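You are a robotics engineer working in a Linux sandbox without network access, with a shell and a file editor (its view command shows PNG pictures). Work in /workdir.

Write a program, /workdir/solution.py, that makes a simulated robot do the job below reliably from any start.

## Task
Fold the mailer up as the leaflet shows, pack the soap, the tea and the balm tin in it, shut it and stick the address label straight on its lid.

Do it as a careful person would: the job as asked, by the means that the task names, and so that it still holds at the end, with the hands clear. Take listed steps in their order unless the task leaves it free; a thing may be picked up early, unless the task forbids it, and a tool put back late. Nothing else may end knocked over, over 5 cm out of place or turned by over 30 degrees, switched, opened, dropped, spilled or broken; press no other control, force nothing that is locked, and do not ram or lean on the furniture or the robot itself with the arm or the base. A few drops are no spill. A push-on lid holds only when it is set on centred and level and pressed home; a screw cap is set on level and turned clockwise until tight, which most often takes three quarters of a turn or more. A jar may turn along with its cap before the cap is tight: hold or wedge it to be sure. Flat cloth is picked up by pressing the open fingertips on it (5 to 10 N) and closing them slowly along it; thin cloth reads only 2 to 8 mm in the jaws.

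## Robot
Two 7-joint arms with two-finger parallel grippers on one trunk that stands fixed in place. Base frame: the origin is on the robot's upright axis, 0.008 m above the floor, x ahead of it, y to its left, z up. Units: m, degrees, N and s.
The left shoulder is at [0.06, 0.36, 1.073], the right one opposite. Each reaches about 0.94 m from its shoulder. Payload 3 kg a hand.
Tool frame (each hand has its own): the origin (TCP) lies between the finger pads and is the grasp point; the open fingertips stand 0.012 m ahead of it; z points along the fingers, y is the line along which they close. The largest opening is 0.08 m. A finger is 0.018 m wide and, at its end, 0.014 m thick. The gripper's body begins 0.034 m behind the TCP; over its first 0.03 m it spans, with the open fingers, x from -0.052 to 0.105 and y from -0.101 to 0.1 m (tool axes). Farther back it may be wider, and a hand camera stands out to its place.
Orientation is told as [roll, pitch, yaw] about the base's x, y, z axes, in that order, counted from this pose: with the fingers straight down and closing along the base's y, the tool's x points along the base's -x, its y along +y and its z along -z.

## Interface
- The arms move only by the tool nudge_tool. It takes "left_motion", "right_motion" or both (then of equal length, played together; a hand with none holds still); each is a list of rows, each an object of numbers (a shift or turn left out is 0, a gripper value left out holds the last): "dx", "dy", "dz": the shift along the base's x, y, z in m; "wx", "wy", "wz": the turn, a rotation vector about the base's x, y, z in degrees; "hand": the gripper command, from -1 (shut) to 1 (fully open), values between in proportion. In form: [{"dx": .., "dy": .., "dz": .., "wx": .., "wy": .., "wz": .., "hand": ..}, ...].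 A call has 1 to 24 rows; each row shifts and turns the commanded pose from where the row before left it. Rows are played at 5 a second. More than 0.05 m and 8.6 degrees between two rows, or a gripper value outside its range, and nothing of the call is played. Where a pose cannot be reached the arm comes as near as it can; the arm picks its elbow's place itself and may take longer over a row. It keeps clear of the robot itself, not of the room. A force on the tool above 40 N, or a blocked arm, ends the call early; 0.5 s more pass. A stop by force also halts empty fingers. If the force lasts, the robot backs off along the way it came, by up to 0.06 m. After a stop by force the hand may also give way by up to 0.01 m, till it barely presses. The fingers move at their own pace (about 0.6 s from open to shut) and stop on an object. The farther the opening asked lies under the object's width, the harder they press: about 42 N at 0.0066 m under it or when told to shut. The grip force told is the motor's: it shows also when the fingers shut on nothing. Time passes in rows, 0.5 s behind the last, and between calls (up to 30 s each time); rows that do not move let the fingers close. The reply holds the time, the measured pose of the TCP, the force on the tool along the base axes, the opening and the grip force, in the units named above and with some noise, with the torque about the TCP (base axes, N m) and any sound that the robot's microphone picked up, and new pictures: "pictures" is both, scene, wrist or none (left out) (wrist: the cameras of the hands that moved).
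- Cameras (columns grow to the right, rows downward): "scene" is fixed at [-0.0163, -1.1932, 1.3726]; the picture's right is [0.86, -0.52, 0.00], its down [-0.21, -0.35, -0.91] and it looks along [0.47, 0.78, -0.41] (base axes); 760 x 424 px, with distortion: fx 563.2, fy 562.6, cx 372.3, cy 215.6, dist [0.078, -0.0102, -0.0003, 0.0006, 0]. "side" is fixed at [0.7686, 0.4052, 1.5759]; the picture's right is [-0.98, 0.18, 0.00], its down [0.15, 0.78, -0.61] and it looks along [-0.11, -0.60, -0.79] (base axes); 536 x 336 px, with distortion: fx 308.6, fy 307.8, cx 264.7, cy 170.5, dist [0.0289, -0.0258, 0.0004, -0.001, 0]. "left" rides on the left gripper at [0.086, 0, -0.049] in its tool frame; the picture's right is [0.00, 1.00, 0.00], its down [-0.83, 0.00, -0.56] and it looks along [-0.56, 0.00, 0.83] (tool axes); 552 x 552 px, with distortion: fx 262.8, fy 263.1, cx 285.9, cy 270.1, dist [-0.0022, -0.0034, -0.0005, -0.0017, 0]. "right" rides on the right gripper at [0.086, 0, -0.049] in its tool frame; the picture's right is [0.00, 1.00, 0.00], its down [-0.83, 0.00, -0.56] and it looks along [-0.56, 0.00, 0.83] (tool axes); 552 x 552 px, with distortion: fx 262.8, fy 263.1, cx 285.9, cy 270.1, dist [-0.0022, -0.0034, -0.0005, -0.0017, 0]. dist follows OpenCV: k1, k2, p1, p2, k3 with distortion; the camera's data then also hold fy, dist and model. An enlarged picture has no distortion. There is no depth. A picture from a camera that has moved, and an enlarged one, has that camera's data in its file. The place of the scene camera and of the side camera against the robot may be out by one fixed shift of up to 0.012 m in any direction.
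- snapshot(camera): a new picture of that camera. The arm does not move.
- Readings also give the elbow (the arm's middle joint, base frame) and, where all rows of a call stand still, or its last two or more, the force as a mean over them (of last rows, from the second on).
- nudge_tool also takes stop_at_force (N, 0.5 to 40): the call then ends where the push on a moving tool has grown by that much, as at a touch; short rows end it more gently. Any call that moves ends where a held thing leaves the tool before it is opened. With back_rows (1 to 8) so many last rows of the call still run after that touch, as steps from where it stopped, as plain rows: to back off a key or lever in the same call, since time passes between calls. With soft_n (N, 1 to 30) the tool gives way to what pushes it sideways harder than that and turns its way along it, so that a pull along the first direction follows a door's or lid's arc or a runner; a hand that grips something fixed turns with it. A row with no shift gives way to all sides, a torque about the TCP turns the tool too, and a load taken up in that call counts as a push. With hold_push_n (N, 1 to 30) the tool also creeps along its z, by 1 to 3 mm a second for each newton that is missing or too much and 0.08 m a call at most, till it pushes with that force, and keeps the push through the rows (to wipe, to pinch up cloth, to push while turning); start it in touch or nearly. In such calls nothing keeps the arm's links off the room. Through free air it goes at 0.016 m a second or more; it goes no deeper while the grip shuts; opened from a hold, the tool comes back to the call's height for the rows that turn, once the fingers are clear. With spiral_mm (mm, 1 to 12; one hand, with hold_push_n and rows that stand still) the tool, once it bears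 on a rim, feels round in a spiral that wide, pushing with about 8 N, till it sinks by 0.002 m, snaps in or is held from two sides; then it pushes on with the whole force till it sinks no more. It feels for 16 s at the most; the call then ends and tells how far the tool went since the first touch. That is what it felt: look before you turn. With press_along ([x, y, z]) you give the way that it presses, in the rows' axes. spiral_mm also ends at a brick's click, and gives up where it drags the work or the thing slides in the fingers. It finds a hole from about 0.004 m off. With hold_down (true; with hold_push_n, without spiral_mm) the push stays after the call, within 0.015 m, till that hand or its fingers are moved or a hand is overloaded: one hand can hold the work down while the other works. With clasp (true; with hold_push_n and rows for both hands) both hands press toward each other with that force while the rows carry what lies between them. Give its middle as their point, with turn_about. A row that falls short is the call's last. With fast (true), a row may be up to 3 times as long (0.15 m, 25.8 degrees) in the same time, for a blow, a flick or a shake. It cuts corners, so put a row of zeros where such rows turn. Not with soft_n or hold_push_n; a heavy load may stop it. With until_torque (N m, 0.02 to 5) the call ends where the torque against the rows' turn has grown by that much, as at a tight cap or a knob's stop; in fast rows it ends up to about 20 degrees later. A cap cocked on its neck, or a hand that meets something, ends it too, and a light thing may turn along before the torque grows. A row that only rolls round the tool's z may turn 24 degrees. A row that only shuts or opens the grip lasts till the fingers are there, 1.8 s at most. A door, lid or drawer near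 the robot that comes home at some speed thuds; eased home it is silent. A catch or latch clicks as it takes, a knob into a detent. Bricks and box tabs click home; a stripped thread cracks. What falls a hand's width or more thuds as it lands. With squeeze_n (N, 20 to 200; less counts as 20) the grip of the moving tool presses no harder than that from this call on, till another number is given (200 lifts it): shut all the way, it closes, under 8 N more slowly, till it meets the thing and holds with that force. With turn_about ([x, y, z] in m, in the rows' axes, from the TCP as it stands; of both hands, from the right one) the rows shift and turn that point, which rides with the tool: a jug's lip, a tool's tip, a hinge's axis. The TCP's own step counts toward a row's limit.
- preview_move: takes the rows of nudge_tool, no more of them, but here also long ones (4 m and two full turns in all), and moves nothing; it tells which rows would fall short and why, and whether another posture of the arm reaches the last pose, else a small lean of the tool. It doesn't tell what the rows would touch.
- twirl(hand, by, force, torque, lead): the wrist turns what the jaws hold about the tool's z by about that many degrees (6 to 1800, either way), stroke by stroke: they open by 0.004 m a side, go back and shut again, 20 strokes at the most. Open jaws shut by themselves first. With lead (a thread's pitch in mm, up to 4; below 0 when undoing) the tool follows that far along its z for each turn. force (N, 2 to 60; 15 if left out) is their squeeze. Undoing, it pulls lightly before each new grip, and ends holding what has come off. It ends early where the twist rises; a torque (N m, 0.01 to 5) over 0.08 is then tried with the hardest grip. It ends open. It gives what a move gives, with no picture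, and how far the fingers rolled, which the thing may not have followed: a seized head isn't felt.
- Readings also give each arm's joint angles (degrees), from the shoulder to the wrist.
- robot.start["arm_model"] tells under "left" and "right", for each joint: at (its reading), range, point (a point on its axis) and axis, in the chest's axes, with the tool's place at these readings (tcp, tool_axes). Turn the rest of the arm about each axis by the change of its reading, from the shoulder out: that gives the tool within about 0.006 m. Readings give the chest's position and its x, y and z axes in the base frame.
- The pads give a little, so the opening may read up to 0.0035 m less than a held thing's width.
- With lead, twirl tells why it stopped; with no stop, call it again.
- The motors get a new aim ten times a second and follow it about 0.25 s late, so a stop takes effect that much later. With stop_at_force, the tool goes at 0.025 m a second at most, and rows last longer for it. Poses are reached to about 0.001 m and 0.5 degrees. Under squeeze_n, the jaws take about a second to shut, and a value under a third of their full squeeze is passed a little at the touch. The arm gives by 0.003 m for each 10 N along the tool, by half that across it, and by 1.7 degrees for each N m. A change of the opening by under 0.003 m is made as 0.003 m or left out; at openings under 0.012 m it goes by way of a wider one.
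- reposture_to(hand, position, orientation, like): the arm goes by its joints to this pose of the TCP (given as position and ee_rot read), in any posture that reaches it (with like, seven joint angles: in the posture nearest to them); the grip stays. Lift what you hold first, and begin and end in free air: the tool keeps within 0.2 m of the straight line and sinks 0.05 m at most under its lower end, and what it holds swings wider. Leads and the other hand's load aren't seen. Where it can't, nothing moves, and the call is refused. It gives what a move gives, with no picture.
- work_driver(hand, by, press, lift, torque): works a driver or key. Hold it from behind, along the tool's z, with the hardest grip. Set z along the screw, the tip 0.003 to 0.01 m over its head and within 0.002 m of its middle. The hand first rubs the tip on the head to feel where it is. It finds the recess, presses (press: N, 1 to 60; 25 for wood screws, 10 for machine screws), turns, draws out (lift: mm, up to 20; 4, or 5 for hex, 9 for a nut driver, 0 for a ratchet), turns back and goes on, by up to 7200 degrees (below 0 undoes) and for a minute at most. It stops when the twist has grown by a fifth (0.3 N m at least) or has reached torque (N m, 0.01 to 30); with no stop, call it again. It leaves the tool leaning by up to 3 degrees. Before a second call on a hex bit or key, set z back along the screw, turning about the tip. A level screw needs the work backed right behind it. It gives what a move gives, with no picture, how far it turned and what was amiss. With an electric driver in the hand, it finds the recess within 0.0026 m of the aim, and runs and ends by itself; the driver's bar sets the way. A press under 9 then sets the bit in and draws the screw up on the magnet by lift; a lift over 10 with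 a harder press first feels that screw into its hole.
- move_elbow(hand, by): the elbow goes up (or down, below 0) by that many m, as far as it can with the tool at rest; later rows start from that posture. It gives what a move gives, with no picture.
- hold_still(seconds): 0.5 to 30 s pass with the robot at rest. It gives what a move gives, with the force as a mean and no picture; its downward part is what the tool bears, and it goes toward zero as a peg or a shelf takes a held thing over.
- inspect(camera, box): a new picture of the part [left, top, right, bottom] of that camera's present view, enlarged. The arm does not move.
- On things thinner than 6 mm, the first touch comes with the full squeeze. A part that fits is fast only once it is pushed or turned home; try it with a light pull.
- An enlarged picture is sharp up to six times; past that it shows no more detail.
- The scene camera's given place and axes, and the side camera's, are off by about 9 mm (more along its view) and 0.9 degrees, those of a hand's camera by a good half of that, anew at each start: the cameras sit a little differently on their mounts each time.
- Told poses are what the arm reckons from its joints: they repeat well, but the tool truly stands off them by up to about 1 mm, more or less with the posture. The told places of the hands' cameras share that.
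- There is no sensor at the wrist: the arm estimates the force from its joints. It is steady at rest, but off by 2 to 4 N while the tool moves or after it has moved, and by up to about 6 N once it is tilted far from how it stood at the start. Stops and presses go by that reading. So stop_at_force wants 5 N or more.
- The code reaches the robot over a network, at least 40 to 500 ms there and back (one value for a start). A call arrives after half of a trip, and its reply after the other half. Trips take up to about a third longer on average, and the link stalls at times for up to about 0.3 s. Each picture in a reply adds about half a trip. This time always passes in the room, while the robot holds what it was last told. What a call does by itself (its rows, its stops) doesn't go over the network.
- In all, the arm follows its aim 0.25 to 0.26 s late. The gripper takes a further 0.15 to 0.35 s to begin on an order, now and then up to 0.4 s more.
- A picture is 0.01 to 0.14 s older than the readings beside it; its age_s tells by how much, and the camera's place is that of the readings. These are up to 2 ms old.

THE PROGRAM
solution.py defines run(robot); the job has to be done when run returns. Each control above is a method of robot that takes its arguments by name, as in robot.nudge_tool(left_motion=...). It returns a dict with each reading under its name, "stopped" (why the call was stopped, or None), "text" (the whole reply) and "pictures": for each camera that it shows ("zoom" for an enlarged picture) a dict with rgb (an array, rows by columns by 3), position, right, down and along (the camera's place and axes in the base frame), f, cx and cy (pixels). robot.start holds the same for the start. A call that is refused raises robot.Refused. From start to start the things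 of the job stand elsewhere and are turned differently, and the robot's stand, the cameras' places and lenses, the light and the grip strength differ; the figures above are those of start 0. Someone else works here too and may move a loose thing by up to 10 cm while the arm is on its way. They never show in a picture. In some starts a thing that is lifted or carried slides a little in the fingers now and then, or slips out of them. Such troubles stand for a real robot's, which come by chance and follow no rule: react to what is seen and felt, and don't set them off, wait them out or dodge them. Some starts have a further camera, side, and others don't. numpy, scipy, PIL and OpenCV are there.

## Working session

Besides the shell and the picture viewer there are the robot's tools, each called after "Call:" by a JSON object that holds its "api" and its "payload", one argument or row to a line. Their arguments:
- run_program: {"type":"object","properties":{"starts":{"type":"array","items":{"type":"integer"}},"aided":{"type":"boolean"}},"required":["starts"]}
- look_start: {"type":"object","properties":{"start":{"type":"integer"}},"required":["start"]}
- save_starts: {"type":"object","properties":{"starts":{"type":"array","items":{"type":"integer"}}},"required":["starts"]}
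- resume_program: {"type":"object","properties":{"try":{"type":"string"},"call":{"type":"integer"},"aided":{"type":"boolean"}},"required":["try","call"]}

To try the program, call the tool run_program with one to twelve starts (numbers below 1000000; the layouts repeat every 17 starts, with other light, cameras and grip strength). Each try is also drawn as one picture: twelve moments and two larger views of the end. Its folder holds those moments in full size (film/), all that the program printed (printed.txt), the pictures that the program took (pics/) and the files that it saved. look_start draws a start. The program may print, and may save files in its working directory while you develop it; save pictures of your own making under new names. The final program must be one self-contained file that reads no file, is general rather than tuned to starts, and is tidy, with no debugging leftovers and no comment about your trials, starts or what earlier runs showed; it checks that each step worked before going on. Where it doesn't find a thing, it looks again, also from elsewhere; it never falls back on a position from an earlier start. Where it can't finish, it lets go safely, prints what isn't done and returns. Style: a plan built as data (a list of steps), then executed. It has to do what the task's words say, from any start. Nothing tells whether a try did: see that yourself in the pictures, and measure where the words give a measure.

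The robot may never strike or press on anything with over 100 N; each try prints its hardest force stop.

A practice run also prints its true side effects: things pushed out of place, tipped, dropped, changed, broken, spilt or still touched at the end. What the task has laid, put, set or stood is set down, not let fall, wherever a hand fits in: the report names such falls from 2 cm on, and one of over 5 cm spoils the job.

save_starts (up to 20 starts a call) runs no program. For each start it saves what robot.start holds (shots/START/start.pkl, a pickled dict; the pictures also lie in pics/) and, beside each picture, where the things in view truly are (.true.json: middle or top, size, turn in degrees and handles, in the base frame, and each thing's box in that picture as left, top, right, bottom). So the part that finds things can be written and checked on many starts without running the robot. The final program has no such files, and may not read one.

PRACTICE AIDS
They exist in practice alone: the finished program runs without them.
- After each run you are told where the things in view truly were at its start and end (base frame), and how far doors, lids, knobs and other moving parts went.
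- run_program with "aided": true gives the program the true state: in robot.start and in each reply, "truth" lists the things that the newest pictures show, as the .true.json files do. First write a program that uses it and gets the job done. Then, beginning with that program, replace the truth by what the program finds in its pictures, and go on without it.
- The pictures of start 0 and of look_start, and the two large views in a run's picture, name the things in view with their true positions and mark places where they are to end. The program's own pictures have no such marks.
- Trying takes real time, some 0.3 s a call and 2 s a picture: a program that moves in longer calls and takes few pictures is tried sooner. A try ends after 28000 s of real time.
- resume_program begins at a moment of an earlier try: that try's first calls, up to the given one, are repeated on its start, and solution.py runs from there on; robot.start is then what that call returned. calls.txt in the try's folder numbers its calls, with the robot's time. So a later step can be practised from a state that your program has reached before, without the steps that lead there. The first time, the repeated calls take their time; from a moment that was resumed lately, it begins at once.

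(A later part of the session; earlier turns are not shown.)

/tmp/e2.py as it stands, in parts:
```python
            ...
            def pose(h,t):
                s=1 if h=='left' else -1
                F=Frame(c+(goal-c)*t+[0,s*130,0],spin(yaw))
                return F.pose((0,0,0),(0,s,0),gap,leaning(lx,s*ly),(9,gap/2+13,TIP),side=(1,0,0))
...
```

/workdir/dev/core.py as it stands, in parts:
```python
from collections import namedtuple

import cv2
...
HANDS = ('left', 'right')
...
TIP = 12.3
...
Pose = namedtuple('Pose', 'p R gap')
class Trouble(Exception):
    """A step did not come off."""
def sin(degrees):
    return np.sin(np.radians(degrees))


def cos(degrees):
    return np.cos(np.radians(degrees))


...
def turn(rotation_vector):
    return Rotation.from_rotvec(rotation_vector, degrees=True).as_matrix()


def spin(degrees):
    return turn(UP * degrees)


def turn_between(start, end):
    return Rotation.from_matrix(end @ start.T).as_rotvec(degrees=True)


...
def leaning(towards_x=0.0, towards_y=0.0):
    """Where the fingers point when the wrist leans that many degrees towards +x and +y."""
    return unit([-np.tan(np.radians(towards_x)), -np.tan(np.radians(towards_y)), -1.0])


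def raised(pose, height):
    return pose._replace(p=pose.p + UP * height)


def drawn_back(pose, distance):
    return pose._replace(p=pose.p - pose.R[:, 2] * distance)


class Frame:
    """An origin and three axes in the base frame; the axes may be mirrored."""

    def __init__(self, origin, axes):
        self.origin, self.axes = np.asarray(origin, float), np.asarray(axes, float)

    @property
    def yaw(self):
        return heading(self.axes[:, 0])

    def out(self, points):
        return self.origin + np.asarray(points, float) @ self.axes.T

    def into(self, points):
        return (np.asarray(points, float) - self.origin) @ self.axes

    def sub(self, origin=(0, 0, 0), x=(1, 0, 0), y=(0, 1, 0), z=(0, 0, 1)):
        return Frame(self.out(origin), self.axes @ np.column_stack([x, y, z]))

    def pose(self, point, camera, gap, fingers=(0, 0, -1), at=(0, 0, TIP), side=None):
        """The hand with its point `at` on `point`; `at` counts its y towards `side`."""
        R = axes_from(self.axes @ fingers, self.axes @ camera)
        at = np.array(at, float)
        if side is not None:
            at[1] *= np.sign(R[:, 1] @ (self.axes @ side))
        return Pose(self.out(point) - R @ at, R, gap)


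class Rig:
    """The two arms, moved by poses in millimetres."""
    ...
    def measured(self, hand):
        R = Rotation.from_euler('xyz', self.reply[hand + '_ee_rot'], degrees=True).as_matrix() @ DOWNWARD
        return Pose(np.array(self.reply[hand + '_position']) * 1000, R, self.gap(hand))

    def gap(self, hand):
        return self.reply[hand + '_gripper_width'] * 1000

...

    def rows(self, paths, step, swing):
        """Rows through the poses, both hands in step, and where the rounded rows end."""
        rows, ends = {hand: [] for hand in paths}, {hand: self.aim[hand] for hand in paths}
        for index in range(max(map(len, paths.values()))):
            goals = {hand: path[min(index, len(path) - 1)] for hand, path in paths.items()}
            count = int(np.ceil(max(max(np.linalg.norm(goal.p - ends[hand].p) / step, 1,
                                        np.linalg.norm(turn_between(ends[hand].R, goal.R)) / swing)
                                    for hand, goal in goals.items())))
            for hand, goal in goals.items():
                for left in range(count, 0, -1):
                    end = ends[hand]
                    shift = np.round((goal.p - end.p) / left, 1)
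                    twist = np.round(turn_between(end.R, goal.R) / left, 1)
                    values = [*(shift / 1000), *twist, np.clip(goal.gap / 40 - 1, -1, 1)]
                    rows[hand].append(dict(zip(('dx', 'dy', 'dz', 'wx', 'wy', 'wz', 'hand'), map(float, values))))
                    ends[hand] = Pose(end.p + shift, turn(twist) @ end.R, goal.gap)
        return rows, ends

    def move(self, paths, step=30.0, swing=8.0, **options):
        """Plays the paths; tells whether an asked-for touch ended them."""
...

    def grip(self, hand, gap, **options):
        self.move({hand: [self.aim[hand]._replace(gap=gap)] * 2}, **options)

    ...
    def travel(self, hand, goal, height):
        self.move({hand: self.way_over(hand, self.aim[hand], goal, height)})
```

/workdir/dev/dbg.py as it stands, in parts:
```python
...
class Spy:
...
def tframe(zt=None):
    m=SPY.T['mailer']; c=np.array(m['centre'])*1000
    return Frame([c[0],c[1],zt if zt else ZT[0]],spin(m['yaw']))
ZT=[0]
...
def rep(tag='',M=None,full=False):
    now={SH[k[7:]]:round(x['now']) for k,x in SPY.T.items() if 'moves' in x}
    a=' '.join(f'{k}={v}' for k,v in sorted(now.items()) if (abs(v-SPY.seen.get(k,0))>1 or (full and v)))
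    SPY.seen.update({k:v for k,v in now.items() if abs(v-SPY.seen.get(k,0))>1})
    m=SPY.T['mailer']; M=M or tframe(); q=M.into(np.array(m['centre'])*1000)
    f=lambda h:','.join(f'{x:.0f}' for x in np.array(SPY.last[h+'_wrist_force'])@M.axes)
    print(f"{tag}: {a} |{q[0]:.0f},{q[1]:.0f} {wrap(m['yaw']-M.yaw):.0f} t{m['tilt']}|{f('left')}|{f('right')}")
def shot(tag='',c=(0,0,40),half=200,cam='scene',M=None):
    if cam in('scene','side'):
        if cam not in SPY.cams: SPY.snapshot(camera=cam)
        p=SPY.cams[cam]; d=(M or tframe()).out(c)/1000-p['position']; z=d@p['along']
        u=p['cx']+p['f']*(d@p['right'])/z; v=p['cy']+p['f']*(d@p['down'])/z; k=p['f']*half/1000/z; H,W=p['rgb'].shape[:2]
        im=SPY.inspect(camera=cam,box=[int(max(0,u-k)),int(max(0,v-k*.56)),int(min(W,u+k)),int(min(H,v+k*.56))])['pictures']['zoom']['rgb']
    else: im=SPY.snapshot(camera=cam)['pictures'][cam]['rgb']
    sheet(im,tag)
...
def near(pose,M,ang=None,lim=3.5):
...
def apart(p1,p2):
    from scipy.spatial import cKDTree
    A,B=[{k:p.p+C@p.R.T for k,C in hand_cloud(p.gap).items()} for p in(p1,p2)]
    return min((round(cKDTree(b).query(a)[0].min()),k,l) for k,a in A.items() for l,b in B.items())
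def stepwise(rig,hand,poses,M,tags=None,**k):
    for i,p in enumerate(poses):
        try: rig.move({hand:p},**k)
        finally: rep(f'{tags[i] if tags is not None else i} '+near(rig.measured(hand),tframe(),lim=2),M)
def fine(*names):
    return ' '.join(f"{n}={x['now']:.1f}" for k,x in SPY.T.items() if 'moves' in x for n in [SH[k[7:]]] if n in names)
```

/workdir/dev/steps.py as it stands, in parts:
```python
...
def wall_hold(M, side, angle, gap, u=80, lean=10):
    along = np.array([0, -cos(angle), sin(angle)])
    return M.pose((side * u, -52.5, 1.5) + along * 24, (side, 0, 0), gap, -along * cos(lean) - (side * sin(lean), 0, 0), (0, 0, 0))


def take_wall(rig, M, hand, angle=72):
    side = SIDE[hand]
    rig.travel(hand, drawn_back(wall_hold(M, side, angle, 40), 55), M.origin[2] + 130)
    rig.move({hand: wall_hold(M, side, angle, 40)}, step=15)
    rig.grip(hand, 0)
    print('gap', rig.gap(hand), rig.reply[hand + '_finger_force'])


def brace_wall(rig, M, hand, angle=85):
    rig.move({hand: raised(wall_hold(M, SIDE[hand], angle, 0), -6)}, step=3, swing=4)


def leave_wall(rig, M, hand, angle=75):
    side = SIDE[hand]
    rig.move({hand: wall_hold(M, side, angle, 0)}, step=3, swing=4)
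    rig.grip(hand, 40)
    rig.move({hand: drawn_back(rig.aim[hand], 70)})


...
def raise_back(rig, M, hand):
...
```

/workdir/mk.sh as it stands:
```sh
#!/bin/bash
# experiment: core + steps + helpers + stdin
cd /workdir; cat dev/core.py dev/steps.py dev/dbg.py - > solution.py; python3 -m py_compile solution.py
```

Call:
{"api": "run_program", "payload": {
  "starts": [1,5,12],
  "aided": true
}}

```text
start 1: the program ran to its end; ended at 76 s after 30 calls; force stops 1, the hardest at 83 N; side effects: none; picture: runs/057_start1/film.png
truly, at the start (base frame, m): mailer middle [0.606, -0.031, 0.748], turned -91.0 degrees; soap middle [0.709, 0.263, 0.757], turned -150.0 degrees; mailer inside top [0.61, -0.031, 0.749], turned -91.0 degrees; tea middle [0.624, 0.271, 0.757], turned -8.0 degrees; balm tin middle [0.58, -0.352, 0.757], turned -156.0 degrees; address label middle [0.864, -0.393, 0.821], turned -107.0 degrees; mailer right inner wall middle [0.604, -0.223, 0.748], turned to 0.0 degrees (shut 90.0, open 0.0); mailer right wall top middle [0.604, -0.193, 0.748], turned to 0.0 degrees (shut 90.0, open 0.0); mailer right outer wall middle [0.605, -0.162, 0.748], turned to -0.0 degrees (shut 90.0, open 0.0); mailer right front ear middle [0.526, -0.153, 0.748], turned to -0.0 degrees (shut 90.0, open 0.0); mailer left inner wall middle [0.608, 0.161, 0.748], turned to 0.0 degrees (shut 90.0, open 0.0); mailer left wall top middle [0.608, 0.131, 0.748], turned to 0.0 degrees (shut 90.0, open 0.0); mailer right back ear middle [0.683, -0.155, 0.748], turned to 0.0 degrees (shut 90.0, open 0.0); mailer left back ear middle [0.686, 0.091, 0.748], turned to 0.0 degrees (shut 90.0, open 0.0); mailer left outer wall middle [0.608, 0.1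, 0.748], turned to -0.0 degrees (shut 90.0, open 0.0); mailer left lid wing middle [0.767, 0.079, 0.748], turned to 0.0 degrees (shut 90.0, open 0.0)
truly, at the end (base frame, m): mailer middle [0.623, 0.027, 0.751], turned -1.0 degrees; soap middle [0.686, 0.318, 0.757], turned -179.0 degrees; mailer inside top [0.623, 0.031, 0.752], turned -1.0 degrees; tea middle [0.581, 0.315, 0.757], turned -68.0 degrees; balm tin middle [0.58, -0.352, 0.757], turned -156.0 degrees; address label middle [0.864, -0.393, 0.821], turned -107.0 degrees; mailer tuck flap middle [0.625, 0.259, 0.767], turned to 0.1 degrees (shut 90.0, open 0.0); mailer front wall middle [0.622, -0.033, 0.781], turned to 70.3 degrees (shut 90.0, open 0.0); mailer lid middle [0.624, 0.185, 0.759], turned to 0.0 degrees (shut 90.0, open 0.0); mailer right front ear middle [0.745, -0.034, 0.779], turned to -0.9 degrees (shut 90.0, open 0.0); mailer right lid wing middle [0.736, 0.184, 0.759], turned to 0.1 degrees (shut 90.0, open 0.0); mailer left lid wing middle [0.512, 0.186, 0.759], turned to 0.1 degrees (shut 90.0, open 0.0); mailer left front ear middle [0.499, -0.032, 0.779], turned to -0.9 degrees (shut 90.0, open 0.0); mailer back wall middle [0.623, 0.107, 0.751], turned to 9.8 degrees (shut 90.0, open 0.0); mailer right outer wall middle [0.754, 0.026, 0.751], turned to 0.1 degrees (shut 90.0, open 0.0); mailer right wall top middle [0.784, 0.025, 0.751], turned to 0.2 degrees (shut 90.0, open 0.0)
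truly, parts that move: mailer right inner wall turns from 90 (shut) to 0 (open) degrees: 0 at the start, 0 to 0 on the way, 0 at the end; mailer right wall top turns from 90 (shut) to 0 (open) degrees: 0 at the start, 0 to 0.2 on the way, 0.2 at the end; mailer right outer wall turns from 90 (shut) to 0 (open) degrees: -0 at the start, -0 to 2.8 on the way, 0.1 at the end; mailer right front ear turns from 90 (shut) to 0 (open) degrees: -0 at the start, -5.6 to -0 on the way, -0.9 at the end; mailer left inner wall turns from 90 (shut) to 0 (open) degrees: 0 at the start, 0 to 0 on the way, 0 at the end; mailer left wall top turns from 90 (shut) to 0 (open) degrees: 0 at the start, 0 to 0 on the way, -0 at the end; mailer right back ear turns from 90 (shut) to 0 (open) degrees: 0 at the start, 0 to 0.1 on the way, 0.1 at the end; mailer left back ear turns from 90 (shut) to 0 (open) degrees: 0 at the start, 0 to 0.2 on the way, 0.2 at the end
drag [-40.  101.9   0. ] 91.0
drag [-6.4 -6.5  0. ] 36.0
drag [-5.8 -2.   0. ] 2.0
call 8
in -0.1 0.5416449919801678:  |0,0 0 t0|-7,2,23|-2,-10,3
up: B=32 F=8 LO=3 RO=3 |0,0 0 t32|-5,4,22|-3,-11,2
off: B=11 F=1 |0,0 0 t11|-6,5,23|-2,0,-3
F1: F=30 LO=1 RO=1 |0,0 0 t0|-4,5,21|-2,-1,-3
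F2: F=138 LFe=-6 RFe=-6 |0,0 0 t0|-4,3,22|-3,-6,5
F: F=70 LFe=-1 RFe=-1 |0,0 0 t4|2,0,-1|-2,1,-3
call 29
  >>30 stopped in row 15 (left hand): the force on the tool passed its limit at 83 N (the readings are from after the stop); the commande
TROUBLE stopped in row 15 (left hand): the force on the tool passed its limit at 83 N (t
end: B=10 F=70 LFe=-1 RFe=-1 |0,0 0 t4|0,0,2|-2,0,-1

start 5: the program ran to its end; ended at 59 s after 26 calls; force stops 1, the hardest at 40 N; side effects: order box is still touched; order box front is still touched; picture: runs/057_start5/film.png
truly, at the start (base frame, m): mailer middle [0.576, -0.229, 0.743], turned 83.0 degrees; soap middle [0.496, 0.232, 0.752], turned 160.0 degrees; mailer inside top [0.572, -0.229, 0.744], turned 83.0 degrees; tea middle [0.497, 0.066, 0.752], turned 123.0 degrees; balm tin middle [0.419, -0.465, 0.752], turned 24.0 degrees; address label middle [0.738, -0.513, 0.816], turned -99.0 degrees; mailer right back ear middle [0.513, -0.098, 0.743], turned to 0.0 degrees (shut 90.0, open 0.0); mailer right lid wing middle [0.431, -0.099, 0.743], turned to 0.0 degrees (shut 90.0, open 0.0); mailer right inner wall middle [0.599, -0.039, 0.743], turned to 0.0 degrees (shut 90.0, open 0.0); mailer right wall top middle [0.595, -0.069, 0.743], turned to 0.0 degrees (shut 90.0, open 0.0); mailer right outer wall middle [0.592, -0.099, 0.743], turned to -0.0 degrees (shut 90.0, open 0.0); mailer back wall middle [0.496, -0.22, 0.743], turned to -0.0 degrees (shut 90.0, open 0.0); mailer lid middle [0.418, -0.21, 0.743], turned to -0.0 degrees (shut 90.0, open 0.0); mailer right front ear middle [0.669, -0.117, 0.743], turned to -0.0 degrees (shut 90.0, open 0.0); mailer left inner wall middle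 [0.552, -0.42, 0.743], turned to 0.0 degrees (shut 90.0, open 0.0); mailer left back ear middle [0.483, -0.342, 0.743], turned to 0.0 degrees (shut 90.0, open 0.0)
truly, at the end (base frame, m): mailer middle [0.491, 0.023, 0.745], turned 2.0 degrees; soap middle [0.585, 0.296, 0.752], turned 164.0 degrees; mailer inside top [0.491, 0.027, 0.746], turned 2.0 degrees; tea middle [0.655, 0.148, 0.752], turned 63.0 degrees; balm tin middle [0.419, -0.465, 0.752], turned 24.0 degrees; address label middle [0.738, -0.513, 0.816], turned -99.0 degrees; mailer front wall middle [0.493, -0.057, 0.752], turned to 9.5 degrees (shut 90.0, open 0.0); mailer back wall middle [0.489, 0.102, 0.746], turned to 10.1 degrees (shut 90.0, open 0.0); mailer left outer wall middle [0.36, 0.019, 0.745], turned to 0.6 degrees (shut 90.0, open 0.0); mailer right front ear middle [0.616, -0.052, 0.752], turned to 0.1 degrees (shut 90.0, open 0.0); mailer left back ear middle [0.366, 0.098, 0.746], turned to 0.3 degrees (shut 90.0, open 0.0); mailer left front ear middle [0.371, -0.059, 0.752], turned to 0.1 degrees (shut 90.0, open 0.0); mailer left wall top middle [0.329, 0.018, 0.745], turned to 0.0 degrees (shut 90.0, open 0.0); mailer right outer wall middle [0.622, 0.026, 0.745], turned to 0.6 degrees (shut 90.0, open 0.0); mailer lid middle [0.487, 0.18, 0.757], turned to -0.1 degrees (shut 90.0, open 0.0); mailer right back ear middle [0.612, 0.104, 0.746], turned to 0.2 degrees (shut 90.0, open 0.0)
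truly, parts that move: mailer right back ear turns from 90 (shut) to 0 (open) degrees: 0 at the start, 0 to 0.2 on the way, 0.2 at the end; mailer right lid wing turns from 90 (shut) to 0 (open) degrees: 0 at the start, 0 to 0.1 on the way, 0.1 at the end; mailer right inner wall turns from 90 (shut) to 0 (open) degrees: 0 at the start, 0 to 0 on the way, 0 at the end; mailer right wall top turns from 90 (shut) to 0 (open) degrees: 0 at the start, 0 to 0 on the way, 0 at the end; mailer right outer wall turns from 90 (shut) to 0 (open) degrees: -0 at the start, -0 to 4.3 on the way, 0.6 at the end; mailer back wall turns from 90 (shut) to 0 (open) degrees: -0 at the start, -0 to 31.8 on the way, 10.1 at the end; mailer lid turns from 90 (shut) to 0 (open) degrees: -0 at the start, -0.1 to -0 on the way, -0.1 at the end; mailer right front ear turns from 90 (shut) to 0 (open) degrees: -0 at the start, -0 to 0.1 on the way, 0.1 at the end
drag [-40.  292.9   0. ] -83.0
drag [10.1 -0.4  0. ] -22.0
drag [-2.8  1.   0. ] -1.0
call 9
in -0.5 0.715323354488825:  |0,0 0 t0|-6,6,28|-3,-10,2
up: B=32 F=9 LO=4 RO=4 |0,0 0 t32|-5,7,28|-2,-13,5
off: B=11 F=1 RO=2 |0,0 0 t11|-5,6,27|1,1,-1
  >>26 stopped in row 2 (left hand): the force on the tool passed its limit at 40 N (the readings are from after the stop); the commanded
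TROUBLE stopped in row 2 (left hand): the force on the tool passed its limit at 40 N (th
end: B=10 F=12 LO=1 RO=1 |0,0 0 t1|-1,5,3|1,-2,-2

start 12: the program ran to its end; ended at 98 s after 43 calls; force stops 0; side effects: none; picture: runs/057_start12/film.png
truly, at the start (base frame, m): mailer middle [0.611, -0.223, 0.744], turned 154.0 degrees; soap middle [0.533, 0.028, 0.754], turned -64.0 degrees; mailer inside top [0.609, -0.226, 0.746], turned 154.0 degrees; tea middle [0.615, 0.195, 0.754], turned -162.0 degrees; balm tin middle [0.495, -0.636, 0.753], turned -111.0 degrees; address label middle [0.724, -0.475, 0.818], turned -127.0 degrees; mailer right front ear middle [0.534, -0.099, 0.744], turned to -0.0 degrees (shut 90.0, open 0.0); mailer right inner wall middle [0.438, -0.139, 0.744], turned to 0.0 degrees (shut 90.0, open 0.0); mailer right wall top middle [0.465, -0.152, 0.744], turned to 0.0 degrees (shut 90.0, open 0.0); mailer tuck flap middle [0.509, -0.433, 0.744], turned to -0.0 degrees (shut 90.0, open 0.0); mailer right outer wall middle [0.493, -0.166, 0.744], turned to -0.0 degrees (shut 90.0, open 0.0); mailer lid middle [0.542, -0.366, 0.744], turned to -0.0 degrees (shut 90.0, open 0.0); mailer left lid wing middle [0.642, -0.415, 0.744], turned to 0.0 degrees (shut 90.0, open 0.0); mailer right lid wing middle [0.441, -0.317, 0.744], turned to 0.0 degrees (shut 90.0, open 0.0); mailer front wall middle [0.645, -0.151, 0.744], turned to -0.0 degrees (shut 90.0, open 0.0); mailer right back ear middle [0.466, -0.24, 0.744], turned to 0.0 degrees (shut 90.0, open 0.0)
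truly, at the end (base frame, m): mailer middle [0.557, 0.016, 0.745], turned -1.0 degrees; soap middle [0.742, 0.276, 0.754], turned -70.0 degrees; mailer inside top [0.557, 0.02, 0.746], turned -1.0 degrees; tea middle [0.795, 0.235, 0.754], turned 158.0 degrees; address label middle [0.724, -0.475, 0.818], turned -127.0 degrees; mailer lid middle [0.558, 0.175, 0.745], turned to 0.1 degrees (shut 90.0, open 0.0); mailer tuck flap middle [0.559, 0.249, 0.745], turned to 0.1 degrees (shut 90.0, open 0.0); mailer back wall middle [0.558, 0.096, 0.744], turned to -0.0 degrees (shut 90.0, open 0.0); mailer front wall middle [0.556, -0.064, 0.745], turned to 0.0 degrees (shut 90.0, open 0.0); mailer right lid wing middle [0.67, 0.174, 0.745], turned to 0.1 degrees (shut 90.0, open 0.0); mailer left lid wing middle [0.447, 0.176, 0.745], turned to 0.1 degrees (shut 90.0, open 0.0); mailer right back ear middle [0.68, 0.093, 0.745], turned to 0.1 degrees (shut 90.0, open 0.0); mailer left back ear middle [0.435, 0.096, 0.745], turned to 0.2 degrees (shut 90.0, open 0.0); mailer left front ear middle [0.433, -0.061, 0.745], turned to 0.0 degrees (shut 90.0, open 0.0); mailer right front ear middle [0.679, -0.064, 0.745], turned to 0.0 degrees (shut 90.0, open 0.0); mailer left outer wall middle [0.426, 0.017, 0.745], turned to 0.0 degrees (shut 90.0, open 0.0)
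truly, parts that move: mailer right front ear turns from 90 (shut) to 0 (open) degrees: -0 at the start, -0 to 0.1 on the way, 0 at the end; mailer right inner wall turns from 90 (shut) to 0 (open) degrees: 0 at the start, 0 to 0.2 on the way, 0.2 at the end; mailer right wall top turns from 90 (shut) to 0 (open) degrees: 0 at the start, 0 to 0.4 on the way, 0.2 at the end; mailer tuck flap turns from 90 (shut) to 0 (open) degrees: -0 at the start, -0 to 0.1 on the way, 0.1 at the end; mailer right outer wall turns from 90 (shut) to 0 (open) degrees: -0 at the start, -0 to -0 on the way, 0 at the end; mailer lid turns from 90 (shut) to 0 (open) degrees: -0 at the start, -0 to 0.1 on the way, 0.1 at the end; mailer left lid wing turns from 90 (shut) to 0 (open) degrees: 0 at the start, 0 to 0.1 on the way, 0.1 at the end; mailer right lid wing turns from 90 (shut) to 0 (open) degrees: 0 at the start, 0 to 0.1 on the way, 0.1 at the end
drag [-40.  337.9   0. ] -154.0
drag [ 7.7 -8.9  0. ] -97.0
drag [-10.2   5.    0. ] -44.0
drag [-7.8  4.   0. ] 1.0
call 13
in 0.4 0.06948053936052395:  |0,0 0 t0|-7,3,26|-1,-11,4
up:  |0,0 0 t0|-6,3,25|-1,-1,-1
off:  |0,0 0 t0|-6,3,26|-0,-2,-0
F1:  |0,0 0 t0|-5,3,25|-1,-2,2
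F2:  |0,0 0 t0|-5,4,26|-1,-1,1
F:  |0,0 0 t0|-0,-1,-2|0,-1,-1
call 34
held:  |0,0 0 t0|-1,1,0|-9,-5,27
down:  |0,0 0 t0|-2,1,1|-9,-5,27
over:  |0,0 0 t0|0,0,1|-8,-4,27
rest:  |0,0 0 t0|-1,-1,1|-8,-4,27
end:  |0,0 0 t0|-1,-1,1|-1,-3,-1
43
```

```bash
cd /workdir
cat > /tmp/e.py <<'EOF'
def corner_hold(M, side, angle, gap, press=0.0, x=-43, lean=10):
    point = (side * 100, 52.5 - 22 * sin(angle) + 51 * cos(angle), 1.5 + 22 * cos(angle) + 51 * sin(angle) - press)
    return M.pose(point, (0, -1, 0), gap, leaning(0, lean), (x, 0, -40))
def run(robot):
    rig=Rig(Spy(robot)); ZT[0]=731.6
    M=Frame([602,0,ZT[0]],spin(-90))
    rig.aim['left']=raised(wall_hold(M,-1,85,0,79),-4)
    rig.move({'right':rig.aim['right']._replace(p=rig.aim['right'].p+(0,-25,0))})
    M=tframe()
    raise_back(rig,M,'right')
    leave_wall(rig,M,'left')
    take_wall(rig,M,'right'); brace_wall(rig,M,'right',90); print(SPY.n); rep('braced',M,True)
    rig.travel('left',corner_hold(M,-1,74,40,-12),ZT[0]+100)
    stepwise(rig,'left',[corner_hold(M,-1,a,40,p) for a,p in ((74,-4),(74,0),(74,4),(80,4),(85,4),(90,4))],M,step=4)
    rig.grip('left',0); rep(rig.gap('left'),M)
    rig.grip('right',30); rig.move({'right':drawn_back(rig.aim['right'],70)}); rep('left go',M,True); print(SPY.n)
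    shot('a',M=M,c=(-100,0,50),half=120)
EOF
./mk.sh < /tmp/e.py
```

```text
(no output)
```

Call:
{"api": "resume_program", "payload": {
  "try": "052_start15",
  "call": 88,
  "aided": true
}}

```text
start 15: the program ran to its end; ended at 229 s after 26 calls; force stops 0; side effects: order box left front ear is still touched; order box left back ear is still touched; picture: runs/058_start15/film.png
truly, at the start (base frame, m): mailer middle [0.647, -0.155, 0.733], turned -1.0 degrees; soap middle [0.563, 0.153, 0.743], turned -77.0 degrees; mailer inside top [0.648, -0.151, 0.735], turned -1.0 degrees; tea middle [0.764, 0.209, 0.743], turned -60.0 degrees; balm tin middle [0.639, -0.331, 0.742], turned 17.0 degrees; address label middle [0.814, -0.453, 0.807], turned -118.0 degrees; mailer left front ear middle [0.524, -0.232, 0.733], turned to -0.0 degrees (shut 90.0, open 0.0); mailer left inner wall middle [0.455, -0.153, 0.733], turned to -0.0 degrees (shut 90.0, open 0.0); mailer left wall top middle [0.486, -0.153, 0.733], turned to -0.0 degrees (shut 90.0, open 0.0); mailer left outer wall middle [0.516, -0.153, 0.733], turned to -0.0 degrees (shut 90.0, open 0.0); mailer left lid wing middle [0.538, 0.005, 0.733], turned to 0.0 degrees (shut 90.0, open 0.0); mailer left back ear middle [0.526, -0.075, 0.733], turned to 0.0 degrees (shut 90.0, open 0.0); mailer front wall middle [0.646, -0.235, 0.733], turned to -0.0 degrees (shut 90.0, open 0.0); mailer tuck flap middle [0.651, 0.078, 0.733], turned to -0.0 degrees (shut 90.0, open 0.0); mailer lid middle [0.65, 0.003, 0.733], turned to -0.0 degrees (shut 90.0, open 0.0); mailer back wall middle [0.649, -0.075, 0.733], turned to -0.0 degrees (shut 90.0, open 0.0)
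truly, at the end (base frame, m): mailer middle [0.606, 0.0, 0.733], turned -90.0 degrees; soap middle [0.495, 0.296, 0.743], turned -45.0 degrees; mailer inside top [0.61, 0.0, 0.735], turned -90.0 degrees; tea middle [0.772, 0.238, 0.743], turned -84.0 degrees; balm tin middle [0.639, -0.331, 0.742], turned 17.0 degrees; address label middle [0.814, -0.453, 0.807], turned -118.0 degrees; mailer left front ear middle [0.576, 0.1, 0.759], turned to 89.9 degrees (shut 90.0, open 0.0); mailer left outer wall middle [0.606, 0.131, 0.733], turned to 0.0 degrees (shut 90.0, open 0.0); mailer left back ear middle [0.638, 0.105, 0.761], turned to 76.2 degrees (shut 90.0, open 0.0); mailer right front ear middle [0.577, -0.1, 0.759], turned to 89.3 degrees (shut 90.0, open 0.0); mailer left wall top middle [0.606, 0.162, 0.733], turned to -0.0 degrees (shut 90.0, open 0.0); mailer left inner wall middle [0.606, 0.192, 0.733], turned to 0.0 degrees (shut 90.0, open 0.0); mailer right outer wall middle [0.606, -0.127, 0.748], turned to 32.3 degrees (shut 90.0, open 0.0); mailer right wall top middle [0.606, -0.153, 0.765], turned to 1.9 degrees (shut 90.0, open 0.0); mailer right back ear middle [0.638, -0.101, 0.761], turned to 87.4 degrees (shut 90.0, open 0.0); mailer front wall middle [0.554, 0.0, 0.76], turned to 89.6 degrees (shut 90.0, open 0.0)
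truly, parts that move: mailer left front ear turns from 90 (shut) to 0 (open) degrees: -0 at the start, -0 to 90.7 on the way, 89.9 at the end; mailer left inner wall turns from 90 (shut) to 0 (open) degrees: -0 at the start, -0 to -0 on the way, 0 at the end; mailer left wall top turns from 90 (shut) to 0 (open) degrees: -0 at the start, -0 to -0 on the way, -0 at the end; mailer left outer wall turns from 90 (shut) to 0 (open) degrees: -0 at the start, -0 to 0.1 on the way, 0 at the end; mailer left lid wing turns from 90 (shut) to 0 (open) degrees: 0 at the start, 0 to 0 on the way, 0 at the end; mailer left back ear turns from 90 (shut) to 0 (open) degrees: 0 at the start, 0 to 81.4 on the way, 76.2 at the end; mailer front wall turns from 90 (shut) to 0 (open) degrees: -0 at the start, -0 to 89.7 on the way, 89.6 at the end; mailer tuck flap turns from 90 (shut) to 0 (open) degrees: -0 at the start, -0 to -0 on the way, -0 at the end
pulled: B=84 F=84 LBe=81 LFe=91 RBe=90 RFe=89 RO=27 RT=2 RW=-2 |1,-0 0 t0|-1,-0,10|-1,-1,0
raised: B=72 RBe=88 RO=32 |1,-0 0 t0|-1,0,10|-1,0,-1
gap 2.9 20.6
14
braced: B=71 F=90 LBe=81 LFe=91 Lid=-18 RBe=87 RFe=89 RO=33 RT=2 RW=-2 |-1,2 0 t0|-2,-0,-0|1,-4,13
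0 :  |-1,2 0 t0|-0,0,1|1,-4,12
1 dark/LBe 0:  |-1,2 0 t0|-0,0,0|1,-3,11
2 dark/LBe -1:  |-1,2 0 t0|-2,-0,1|1,-3,11
3 dark/LBe -1: B=77 |-1,2 0 t0|-1,2,2|1,-3,12
4 dark/LBe -1: B=81 |-1,2 0 t0|-1,2,2|1,-3,12
5 f+/LO 2 f-/base 1 body/LFe 2 dark/LBe -1: B=87 |-1,2 0 t0|-0,3,4|1,-2,11
2.9: LBe=76 |-1,2 0 t0|-5,2,4|1,-2,11
left go: B=87 F=90 LBe=76 LFe=90 Lid=-18 RBe=87 RFe=89 RO=32 RT=2 RW=-2 |1,2 0 t0|-1,2,3|1,-1,-1
24
```

```bash
cd /workdir
sed -n '1,3p' /tmp/e.py | (echo; echo; cat) >> dev/steps.py
cat > /tmp/e.py <<'EOF'
def run(robot):
    rig=Rig(Spy(robot)); ZT[0]=731.6
    M=tframe(); hand='right'; side=1
    rig.aim['left']=raised(rig.aim['left'],-2)._replace(gap=0)
    rig.move({'left':raised(rig.aim['left'],-3)}); rep('press '+near(rig.measured('left'),M),M,True)
    S = M.sub((side * 103.3, 0, 1.5), (side, 0, 0), (0, 1, 0))
    def shove(out, height, gap=20, lean=20):
        return S.pose((out, -8, height), (0, -1, 0), gap, leaning(lean, -8), (0, -gap / 2 - 14, TIP), (1, 0, 0))
    def straddle(out, height, gap, lean):
        return S.pose((out, -8, height), (0, -1, 0), gap, leaning(lean, -8), (0, -gap / 2, TIP), (1, 0, 0))
    rig.travel(hand, shove(125, 45), M.origin[2] + 110)
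    rig.move({hand: [shove(100 * cos(a), 100 * sin(a)) for a in range(30, 91, 10)]})
    rep('up', M)
    rig.move({hand: [shove(-40 * sin(a), 58 + 40 * cos(a), 60) for a in (0, 20, 40, 60, 80)] + [straddle(*q) for q in ((-38, 60, 60, 20), (-38, 47, 60, 20), (-34, 35, 60, 15))]}, step=8)
    rep('over', M)
    stepwise(rig, hand, [straddle(*q) for q in ((-34, 35, 38, 15), (-26, 26, 30, 10), (-16, 22, 20, 8), (-10, 22, 14, 6), (-4, 22, 0, 5))], M)
    print(SPY.n,rig.gap(hand),apart(rig.measured('left'),rig.measured('right')))
    rig.grip(hand, 0); rep(rig.gap(hand),M)
    rig.grip(hand, 40)
    rep('open', M)
    rig.move({hand: raised(rig.aim[hand], 70)}); rep('end',M,True)
    shot('w', cam=hand)
EOF
./mk.sh < /tmp/e.py
```

```text
(no output)
```

Call:
{"api": "resume_program", "payload": {
  "try": "058_start15",
  "call": 112,
  "aided": true
}}

```text
start 15: the program crashed; ended at 243 s after 6 calls; force stops 0; side effects: order box left front ear is still touched; order box left back ear is still touched; order box right inner is still touched; picture: runs/059_start15/film.png
truly, at the start (base frame, m): mailer middle [0.647, -0.155, 0.733], turned -1.0 degrees; soap middle [0.563, 0.153, 0.743], turned -77.0 degrees; mailer inside top [0.648, -0.151, 0.735], turned -1.0 degrees; tea middle [0.764, 0.209, 0.743], turned -60.0 degrees; balm tin middle [0.639, -0.331, 0.742], turned 17.0 degrees; address label middle [0.814, -0.453, 0.807], turned -118.0 degrees; mailer left front ear middle [0.524, -0.232, 0.733], turned to -0.0 degrees (shut 90.0, open 0.0); mailer left inner wall middle [0.455, -0.153, 0.733], turned to -0.0 degrees (shut 90.0, open 0.0); mailer left wall top middle [0.486, -0.153, 0.733], turned to -0.0 degrees (shut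 90.0, open 0.0); mailer left outer wall middle [0.516, -0.153, 0.733], turned to -0.0 degrees (shut 90.0, open 0.0); mailer left lid wing middle [0.538, 0.005, 0.733], turned to 0.0 degrees (shut 90.0, open 0.0); mailer left back ear middle [0.526, -0.075, 0.733], turned to 0.0 degrees (shut 90.0, open 0.0); mailer front wall middle [0.646, -0.235, 0.733], turned to -0.0 degrees (shut 90.0, open 0.0); mailer tuck flap middle [0.651, 0.078, 0.733], turned to -0.0 degrees (shut 90.0, open 0.0); mailer lid middle [0.65, 0.003, 0.733], turned to -0.0 degrees (shut 90.0, open 0.0); mailer back wall middle [0.649, -0.075, 0.733], turned to -0.0 degrees (shut 90.0, open 0.0)
truly, at the end (base frame, m): mailer middle [0.606, -0.001, 0.733], turned -90.0 degrees; soap middle [0.495, 0.296, 0.743], turned -45.0 degrees; tea middle [0.772, 0.238, 0.743], turned -84.0 degrees; address label middle [0.814, -0.453, 0.807], turned -118.0 degrees; mailer left front ear middle [0.577, 0.1, 0.759], turned to 89.4 degrees (shut 90.0, open 0.0); mailer right inner wall middle [0.606, -0.082, 0.765], turned to 47.4 degrees (shut 90.0, open 0.0); mailer right outer wall middle [0.606, -0.104, 0.761], turned to 89.4 degrees (shut 90.0, open 0.0); mailer right wall top middle [0.606, -0.101, 0.788], turned to 98.2 degrees (shut 90.0, open 0.0); mailer right front ear middle [0.576, -0.101, 0.759], turned to 89.4 degrees (shut 90.0, open 0.0); mailer left outer wall middle [0.607, 0.13, 0.733], turned to 0.2 degrees (shut 90.0, open 0.0); mailer right back ear middle [0.637, -0.101, 0.761], turned to 89.4 degrees (shut 90.0, open 0.0); mailer left back ear middle [0.639, 0.105, 0.761], turned to 75.0 degrees (shut 90.0, open 0.0); mailer left wall top middle [0.607, 0.161, 0.733], turned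 to -0.0 degrees (shut 90.0, open 0.0); mailer left inner wall middle [0.607, 0.191, 0.733], turned to 0.0 degrees (shut 90.0, open 0.0); mailer front wall middle [0.554, 0.0, 0.761], turned to 89.7 degrees (shut 90.0, open 0.0); mailer right lid wing middle [0.681, -0.113, 0.836], turned to -1.4 degrees (shut 90.0, open 0.0)
truly, parts that move: mailer left front ear turns from 90 (shut) to 0 (open) degrees: -0 at the start, -0 to 90.7 on the way, 89.4 at the end; mailer left inner wall turns from 90 (shut) to 0 (open) degrees: -0 at the start, -0 to -0 on the way, 0 at the end; mailer left wall top turns from 90 (shut) to 0 (open) degrees: -0 at the start, -0 to -0 on the way, -0 at the end; mailer left outer wall turns from 90 (shut) to 0 (open) degrees: -0 at the start, -0 to 0.2 on the way, 0.2 at the end; mailer left lid wing turns from 90 (shut) to 0 (open) degrees: 0 at the start, -1.3 to 0 on the way, -1.3 at the end; mailer left back ear turns from 90 (shut) to 0 (open) degrees: 0 at the start, 0 to 81.4 on the way, 75 at the end; mailer front wall turns from 90 (shut) to 0 (open) degrees: -0 at the start, -0 to 89.9 on the way, 89.7 at the end; mailer tuck flap turns from 90 (shut) to 0 (open) degrees: -0 at the start, -0 to -0 on the way, -0 at the end
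press f+/base 2 f+/LFe 0 f+/LO 2 f-/base 2 f-/LFe -0x196 body/LFe 2 dark/LBe -1: B=87 F=90 LBe=76 LFe=90 RBe=87 RFe=89 RO=32 RT=2 |0,0 0 t0|-2,-1,10|1,-1,-1
up: RBe=89 RI=3 RO=88 RT=6 |0,0 0 t0|-1,1,9|2,-1,0
over: RI=27 RO=90 RT=99 |1,-0 0 t0|-1,1,8|-0,0,6
0 f+/RI 1 f-/RFe 2 f-/RO -1x24: RI=31 |1,-0 0 t0|-1,1,9|-0,0,3
  >>6 stopped in row 1 (right hand): the held thing left the tool; the commanded pose is now the measured one
1 f+/RI 0 f-/RO 0: RI=48 |1,-0 0 t0|0,2,0|-1,-0,2
Traceback (most recent call last):
  File "solution.py", line 545, in run
    stepwise(rig, hand, [straddle(*q) for q in ((-34, 35, 38, 15), (-26, 26, 30, 10), (-16, 22, 20, 8), (-10, 22, 14, 6), (-4, 22, 0, 5))], M)
    ~~~~~~~~^^^^^^^^^^^^^^^^^^^^^^^^^^^^^^^^^^^^^^^^^^^^^^^^^^^^^^^^^^^^^^^^^^^^^^^^^^^^^^^^^^^^^^^^^^^^^^^^^^^^^^^^^^^^^^^^^^^^^^^^^^^^^^^^^^
  File "solution.py", line 526, in stepwise
    try: rig.move({hand:p},**k)
         ~~~~~~~~^^^^^^^^^^^^^^
  File "solution.py", line 151, in move
    raise Trouble(self.reply['stopped'])
<run_path>.Trouble: stopped in row 1 (right hand): the held thing left the tool; the commanded pose is now the measured one
```

```bash
cd /workdir && python3 - <<'EOF'
import re
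s=open('dev/core.py').read()
a=s.index("    def rows(self"); b=s.index("    def grip(self")
new='''    def stations(self, paths, step, swing):
        """The poses of the hands at the end of each row, both hands in step."""
        stations, last = [], {hand: self.aim[hand] for hand in paths}
        for index in range(max(map(len, paths.values()))):
            goals = {hand: path[min(index, len(path) - 1)] for hand, path in paths.items()}
            count = int(np.ceil(max(max(np.linalg.norm(goal.p - last[hand].p) / step, 1,
                                        np.linalg.norm(turn_between(last[hand].R, goal.R)) / swing)
                                    for hand, goal in goals.items()) - 1e-6))
            stations += [{hand: between(last[hand], goal, (row + 1) / count) for hand, goal in goals.items()}
                         for row in range(count)]
            last = goals
        return stations

    def row_to(self, hand, pose):
        """One row from the present aim to the pose, rounded as the robot rounds it."""
        aim = self.aim[hand]
        shift, twist = np.round(pose.p - aim.p, 1), np.round(turn_between(aim.R, pose.R), 1)
        self.aim[hand] = Pose(aim.p + shift, turn(twist) @ aim.R, pose.gap)
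        values = [*(shift / 1000), *twist, np.clip(pose.gap / 40 - 1, -1, 1)]
        return dict(zip(('dx', 'dy', 'dz', 'wx', 'wy', 'wz', 'hand'), map(float, values)))

    def move(self, paths, step=30.0, swing=8.0, snags=0, **options):
        """Plays the paths; tells whether an asked-for touch ended them.

        A flap slipping out from between the jaws ends a call but not the move, and so do up to `snags` jolts.
        """
        paths = {hand: [path] if isinstance(path, Pose) else path for hand, path in paths.items()}
        stations = self.stations(paths, step, swing)
        while stations:
            rows = {hand + '_motion': [self.row_to(hand, station[hand]) for station in stations[:24]] for hand in paths}
            self.reply = self.robot.nudge_tool(**rows, **options)
            self.heard += self.reply['text']
            reason = self.reply['stopped']
            if not reason:
                stations = stations[24:]
                continue
            for hand in paths:
                self.aim[hand] = self.measured(hand)._replace(gap=self.aim[hand].gap)
            row = re.search(r'row (\\d+)', reason)
            if 'left the tool' not in reason:
                if 'stop_at_force' in options:
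                    return True
                snags -= 1
            if snags < 0 or not row:
                raise Trouble(reason)
            rest = stations[min(int(row.group(1)), len(stations)) - 1:]
            stations = self.stations({hand: [station[hand] for station in rest] for hand in paths}, step, swing)
        return False

'''
s=s[:a]+new+s[b:]
s=s.replace("from collections import namedtuple\n","import re\nfrom collections import namedtuple\n")
s=s.replace("class Frame:",'''def between(start, end, part):
    return Pose(start.p + (end.p - start.p) * part, turn(turn_between(start.R, end.R) * part) @ start.R, end.gap)


class Frame:''')
open('dev/core.py','w').write(s)
EOF
./mk.sh < /tmp/e.py
```

```text
(no output)
```

Call:
{"api": "resume_program", "payload": {
  "try": "058_start15",
  "call": 112,
  "aided": true
}}

```text
start 15: the program ran to its end; ended at 251 s after 13 calls; force stops 0; side effects: order box left front ear is still touched; order box left back ear is still touched; picture: runs/060_start15/film.png
truly, at the start (base frame, m): mailer middle [0.647, -0.155, 0.733], turned -1.0 degrees; soap middle [0.563, 0.153, 0.743], turned -77.0 degrees; mailer inside top [0.648, -0.151, 0.735], turned -1.0 degrees; tea middle [0.764, 0.209, 0.743], turned -60.0 degrees; balm tin middle [0.639, -0.331, 0.742], turned 17.0 degrees; address label middle [0.814, -0.453, 0.807], turned -118.0 degrees; mailer left front ear middle [0.524, -0.232, 0.733], turned to -0.0 degrees (shut 90.0, open 0.0); mailer left inner wall middle [0.455, -0.153, 0.733], turned to -0.0 degrees (shut 90.0, open 0.0); mailer left wall top middle [0.486, -0.153, 0.733], turned to -0.0 degrees (shut 90.0, open 0.0); mailer left outer wall middle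 [0.516, -0.153, 0.733], turned to -0.0 degrees (shut 90.0, open 0.0); mailer left lid wing middle [0.538, 0.005, 0.733], turned to 0.0 degrees (shut 90.0, open 0.0); mailer left back ear middle [0.526, -0.075, 0.733], turned to 0.0 degrees (shut 90.0, open 0.0); mailer front wall middle [0.646, -0.235, 0.733], turned to -0.0 degrees (shut 90.0, open 0.0); mailer tuck flap middle [0.651, 0.078, 0.733], turned to -0.0 degrees (shut 90.0, open 0.0); mailer lid middle [0.65, 0.003, 0.733], turned to -0.0 degrees (shut 90.0, open 0.0); mailer back wall middle [0.649, -0.075, 0.733], turned to -0.0 degrees (shut 90.0, open 0.0)
truly, at the end (base frame, m): mailer middle [0.605, -0.002, 0.733], turned -91.0 degrees; soap middle [0.495, 0.296, 0.743], turned -45.0 degrees; mailer inside top [0.609, -0.002, 0.735], turned -91.0 degrees; tea middle [0.772, 0.238, 0.743], turned -84.0 degrees; balm tin middle [0.639, -0.331, 0.742], turned 17.0 degrees; address label middle [0.814, -0.453, 0.807], turned -118.0 degrees; mailer left front ear middle [0.578, 0.099, 0.759], turned to 88.8 degrees (shut 90.0, open 0.0); mailer left outer wall middle [0.608, 0.129, 0.733], turned to 0.3 degrees (shut 90.0, open 0.0); mailer right inner wall middle [0.603, -0.117, 0.799], turned to 36.0 degrees (shut 90.0, open 0.0); mailer left back ear middle [0.64, 0.104, 0.76], turned to 72.3 degrees (shut 90.0, open 0.0); mailer left wall top middle [0.608, 0.16, 0.733], turned to -0.0 degrees (shut 90.0, open 0.0); mailer right wall top middle [0.603, -0.139, 0.779], turned to 55.7 degrees (shut 90.0, open 0.0); mailer right front ear middle [0.574, -0.102, 0.759], turned to 88.9 degrees (shut 90.0, open 0.0); mailer right lid wing middle [0.678, -0.115, 0.836], turned to -1.4 degrees (shut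 90.0, open 0.0); mailer right back ear middle [0.634, -0.104, 0.76], turned to 87.5 degrees (shut 90.0, open 0.0); mailer right outer wall middle [0.603, -0.123, 0.755], turned to 50.4 degrees (shut 90.0, open 0.0)
truly, parts that move: mailer left front ear turns from 90 (shut) to 0 (open) degrees: -0 at the start, -0 to 90 on the way, 88.8 at the end; mailer left inner wall turns from 90 (shut) to 0 (open) degrees: -0 at the start, -0 to -0 on the way, 0 at the end; mailer left wall top turns from 90 (shut) to 0 (open) degrees: -0 at the start, -0 to -0 on the way, -0 at the end; mailer left outer wall turns from 90 (shut) to 0 (open) degrees: -0 at the start, -0 to 0.3 on the way, 0.3 at the end; mailer left lid wing turns from 90 (shut) to 0 (open) degrees: 0 at the start, -1.3 to 0 on the way, -1.3 at the end; mailer left back ear turns from 90 (shut) to 0 (open) degrees: 0 at the start, 0 to 76.3 on the way, 72.3 at the end; mailer front wall turns from 90 (shut) to 0 (open) degrees: -0 at the start, -0 to 90.1 on the way, 90.1 at the end; mailer tuck flap turns from 90 (shut) to 0 (open) degrees: -0 at the start, -0 to -0 on the way, -0 at the end
press f+/base 2 f+/LFe 0 f+/LO 2 f-/base 2 f-/LFe -0x196 body/LFe 2 dark/LBe -1: B=87 F=90 LBe=76 LFe=90 RBe=87 RFe=89 RO=32 RT=2 |0,0 0 t0|-3,-1,10|1,-1,-1
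up: RBe=89 RI=3 RO=88 RT=6 |0,0 0 t0|-1,0,10|2,-1,0
over: RI=27 RO=90 RT=99 |0,0 0 t0|-1,1,8|-1,0,4
0 f+/RI 0 f-/RFe 2 f-/RO -1x27: RI=29 |1,-0 0 t0|-1,1,9|0,-0,3
1 f+/RI 1 f-/RO 0: RI=47 |1,1 0 t0|-1,2,7|-0,-1,4
2 f+/RI -0x5 f-/RO -0x16: RI=63 RT=97 |1,1 0 t0|-0,2,8|-4,-2,5
3 f+/RI -0x6 f-/RO -1x58: LBe=74 |3,-0 0 t0|3,2,8|-6,-0,2
4 f+/RI 0 f-/RO -1x64: RI=65 |3,-0 0 t0|2,2,8|-4,-0,2
9 19.900000000000002 (1, 'body', 'body')
19.7: RT=95 |3,-0 0 t0|2,2,9|-4,-0,2
open: RI=55 RO=88 RT=91 |2,-0 -1 t0|2,2,8|-1,1,-0
end: B=87 F=90 LBe=72 LFe=89 LW=-1 RBe=88 RFe=89 RI=36 RO=50 RT=56 RW=-1 |2,-1 -1 t0|0,3,7|1,-1,-2
```

```bash
cd /workdir && cat > /tmp/e.py <<'EOF'
def run(robot):
    rig=Rig(Spy(robot)); ZT[0]=731.6
    M=tframe(); hand='right'; side=1
    for h in HANDS: rig.aim[h]=rig.aim[h]._replace(gap=0)
    S = M.sub((side * 103.3, 0, 1.5), (side, 0, 0), (0, 1, 0))
    def st(t): rep(f"{t} {rig.gap(hand):.1f} {rig.reply['right_finger_force']} {fine('RO','RT','RI')}",M)
    def outer(out,height,gap,lean,ask=None):
        return S.pose((1.5+out, -8, height), (0, -1, 0), gap if ask is None else ask, leaning(lean, -8), (0, gap / 2, TIP), (1, 0, 0))
    for _ in range(3):
        rig.reply = rig.robot.hold_still(seconds=4); st('wait')
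    shot('s',M=M,c=(90,0,10),half=70)
    for l in (12,18):
        rig.move({hand:outer(0,20,rig.gap(hand),l,0)},swing=2); st(f'lean{l}')
    for l in (12,6):
        rig.move({hand:outer(0,20,rig.gap(hand),l,0)},swing=2); st(f'lean{l}')
    print(SPY.n);shot('s',M=M,c=(90,0,10),half=70)
    rig.grip(hand, 40)
    st('open')
    rig.move({hand: raised(rig.aim[hand], 70)}); rep('end',M,True)
    shot('w', cam=hand)
EOF
./mk.sh < /tmp/e.py
```

```text
(no output)
```

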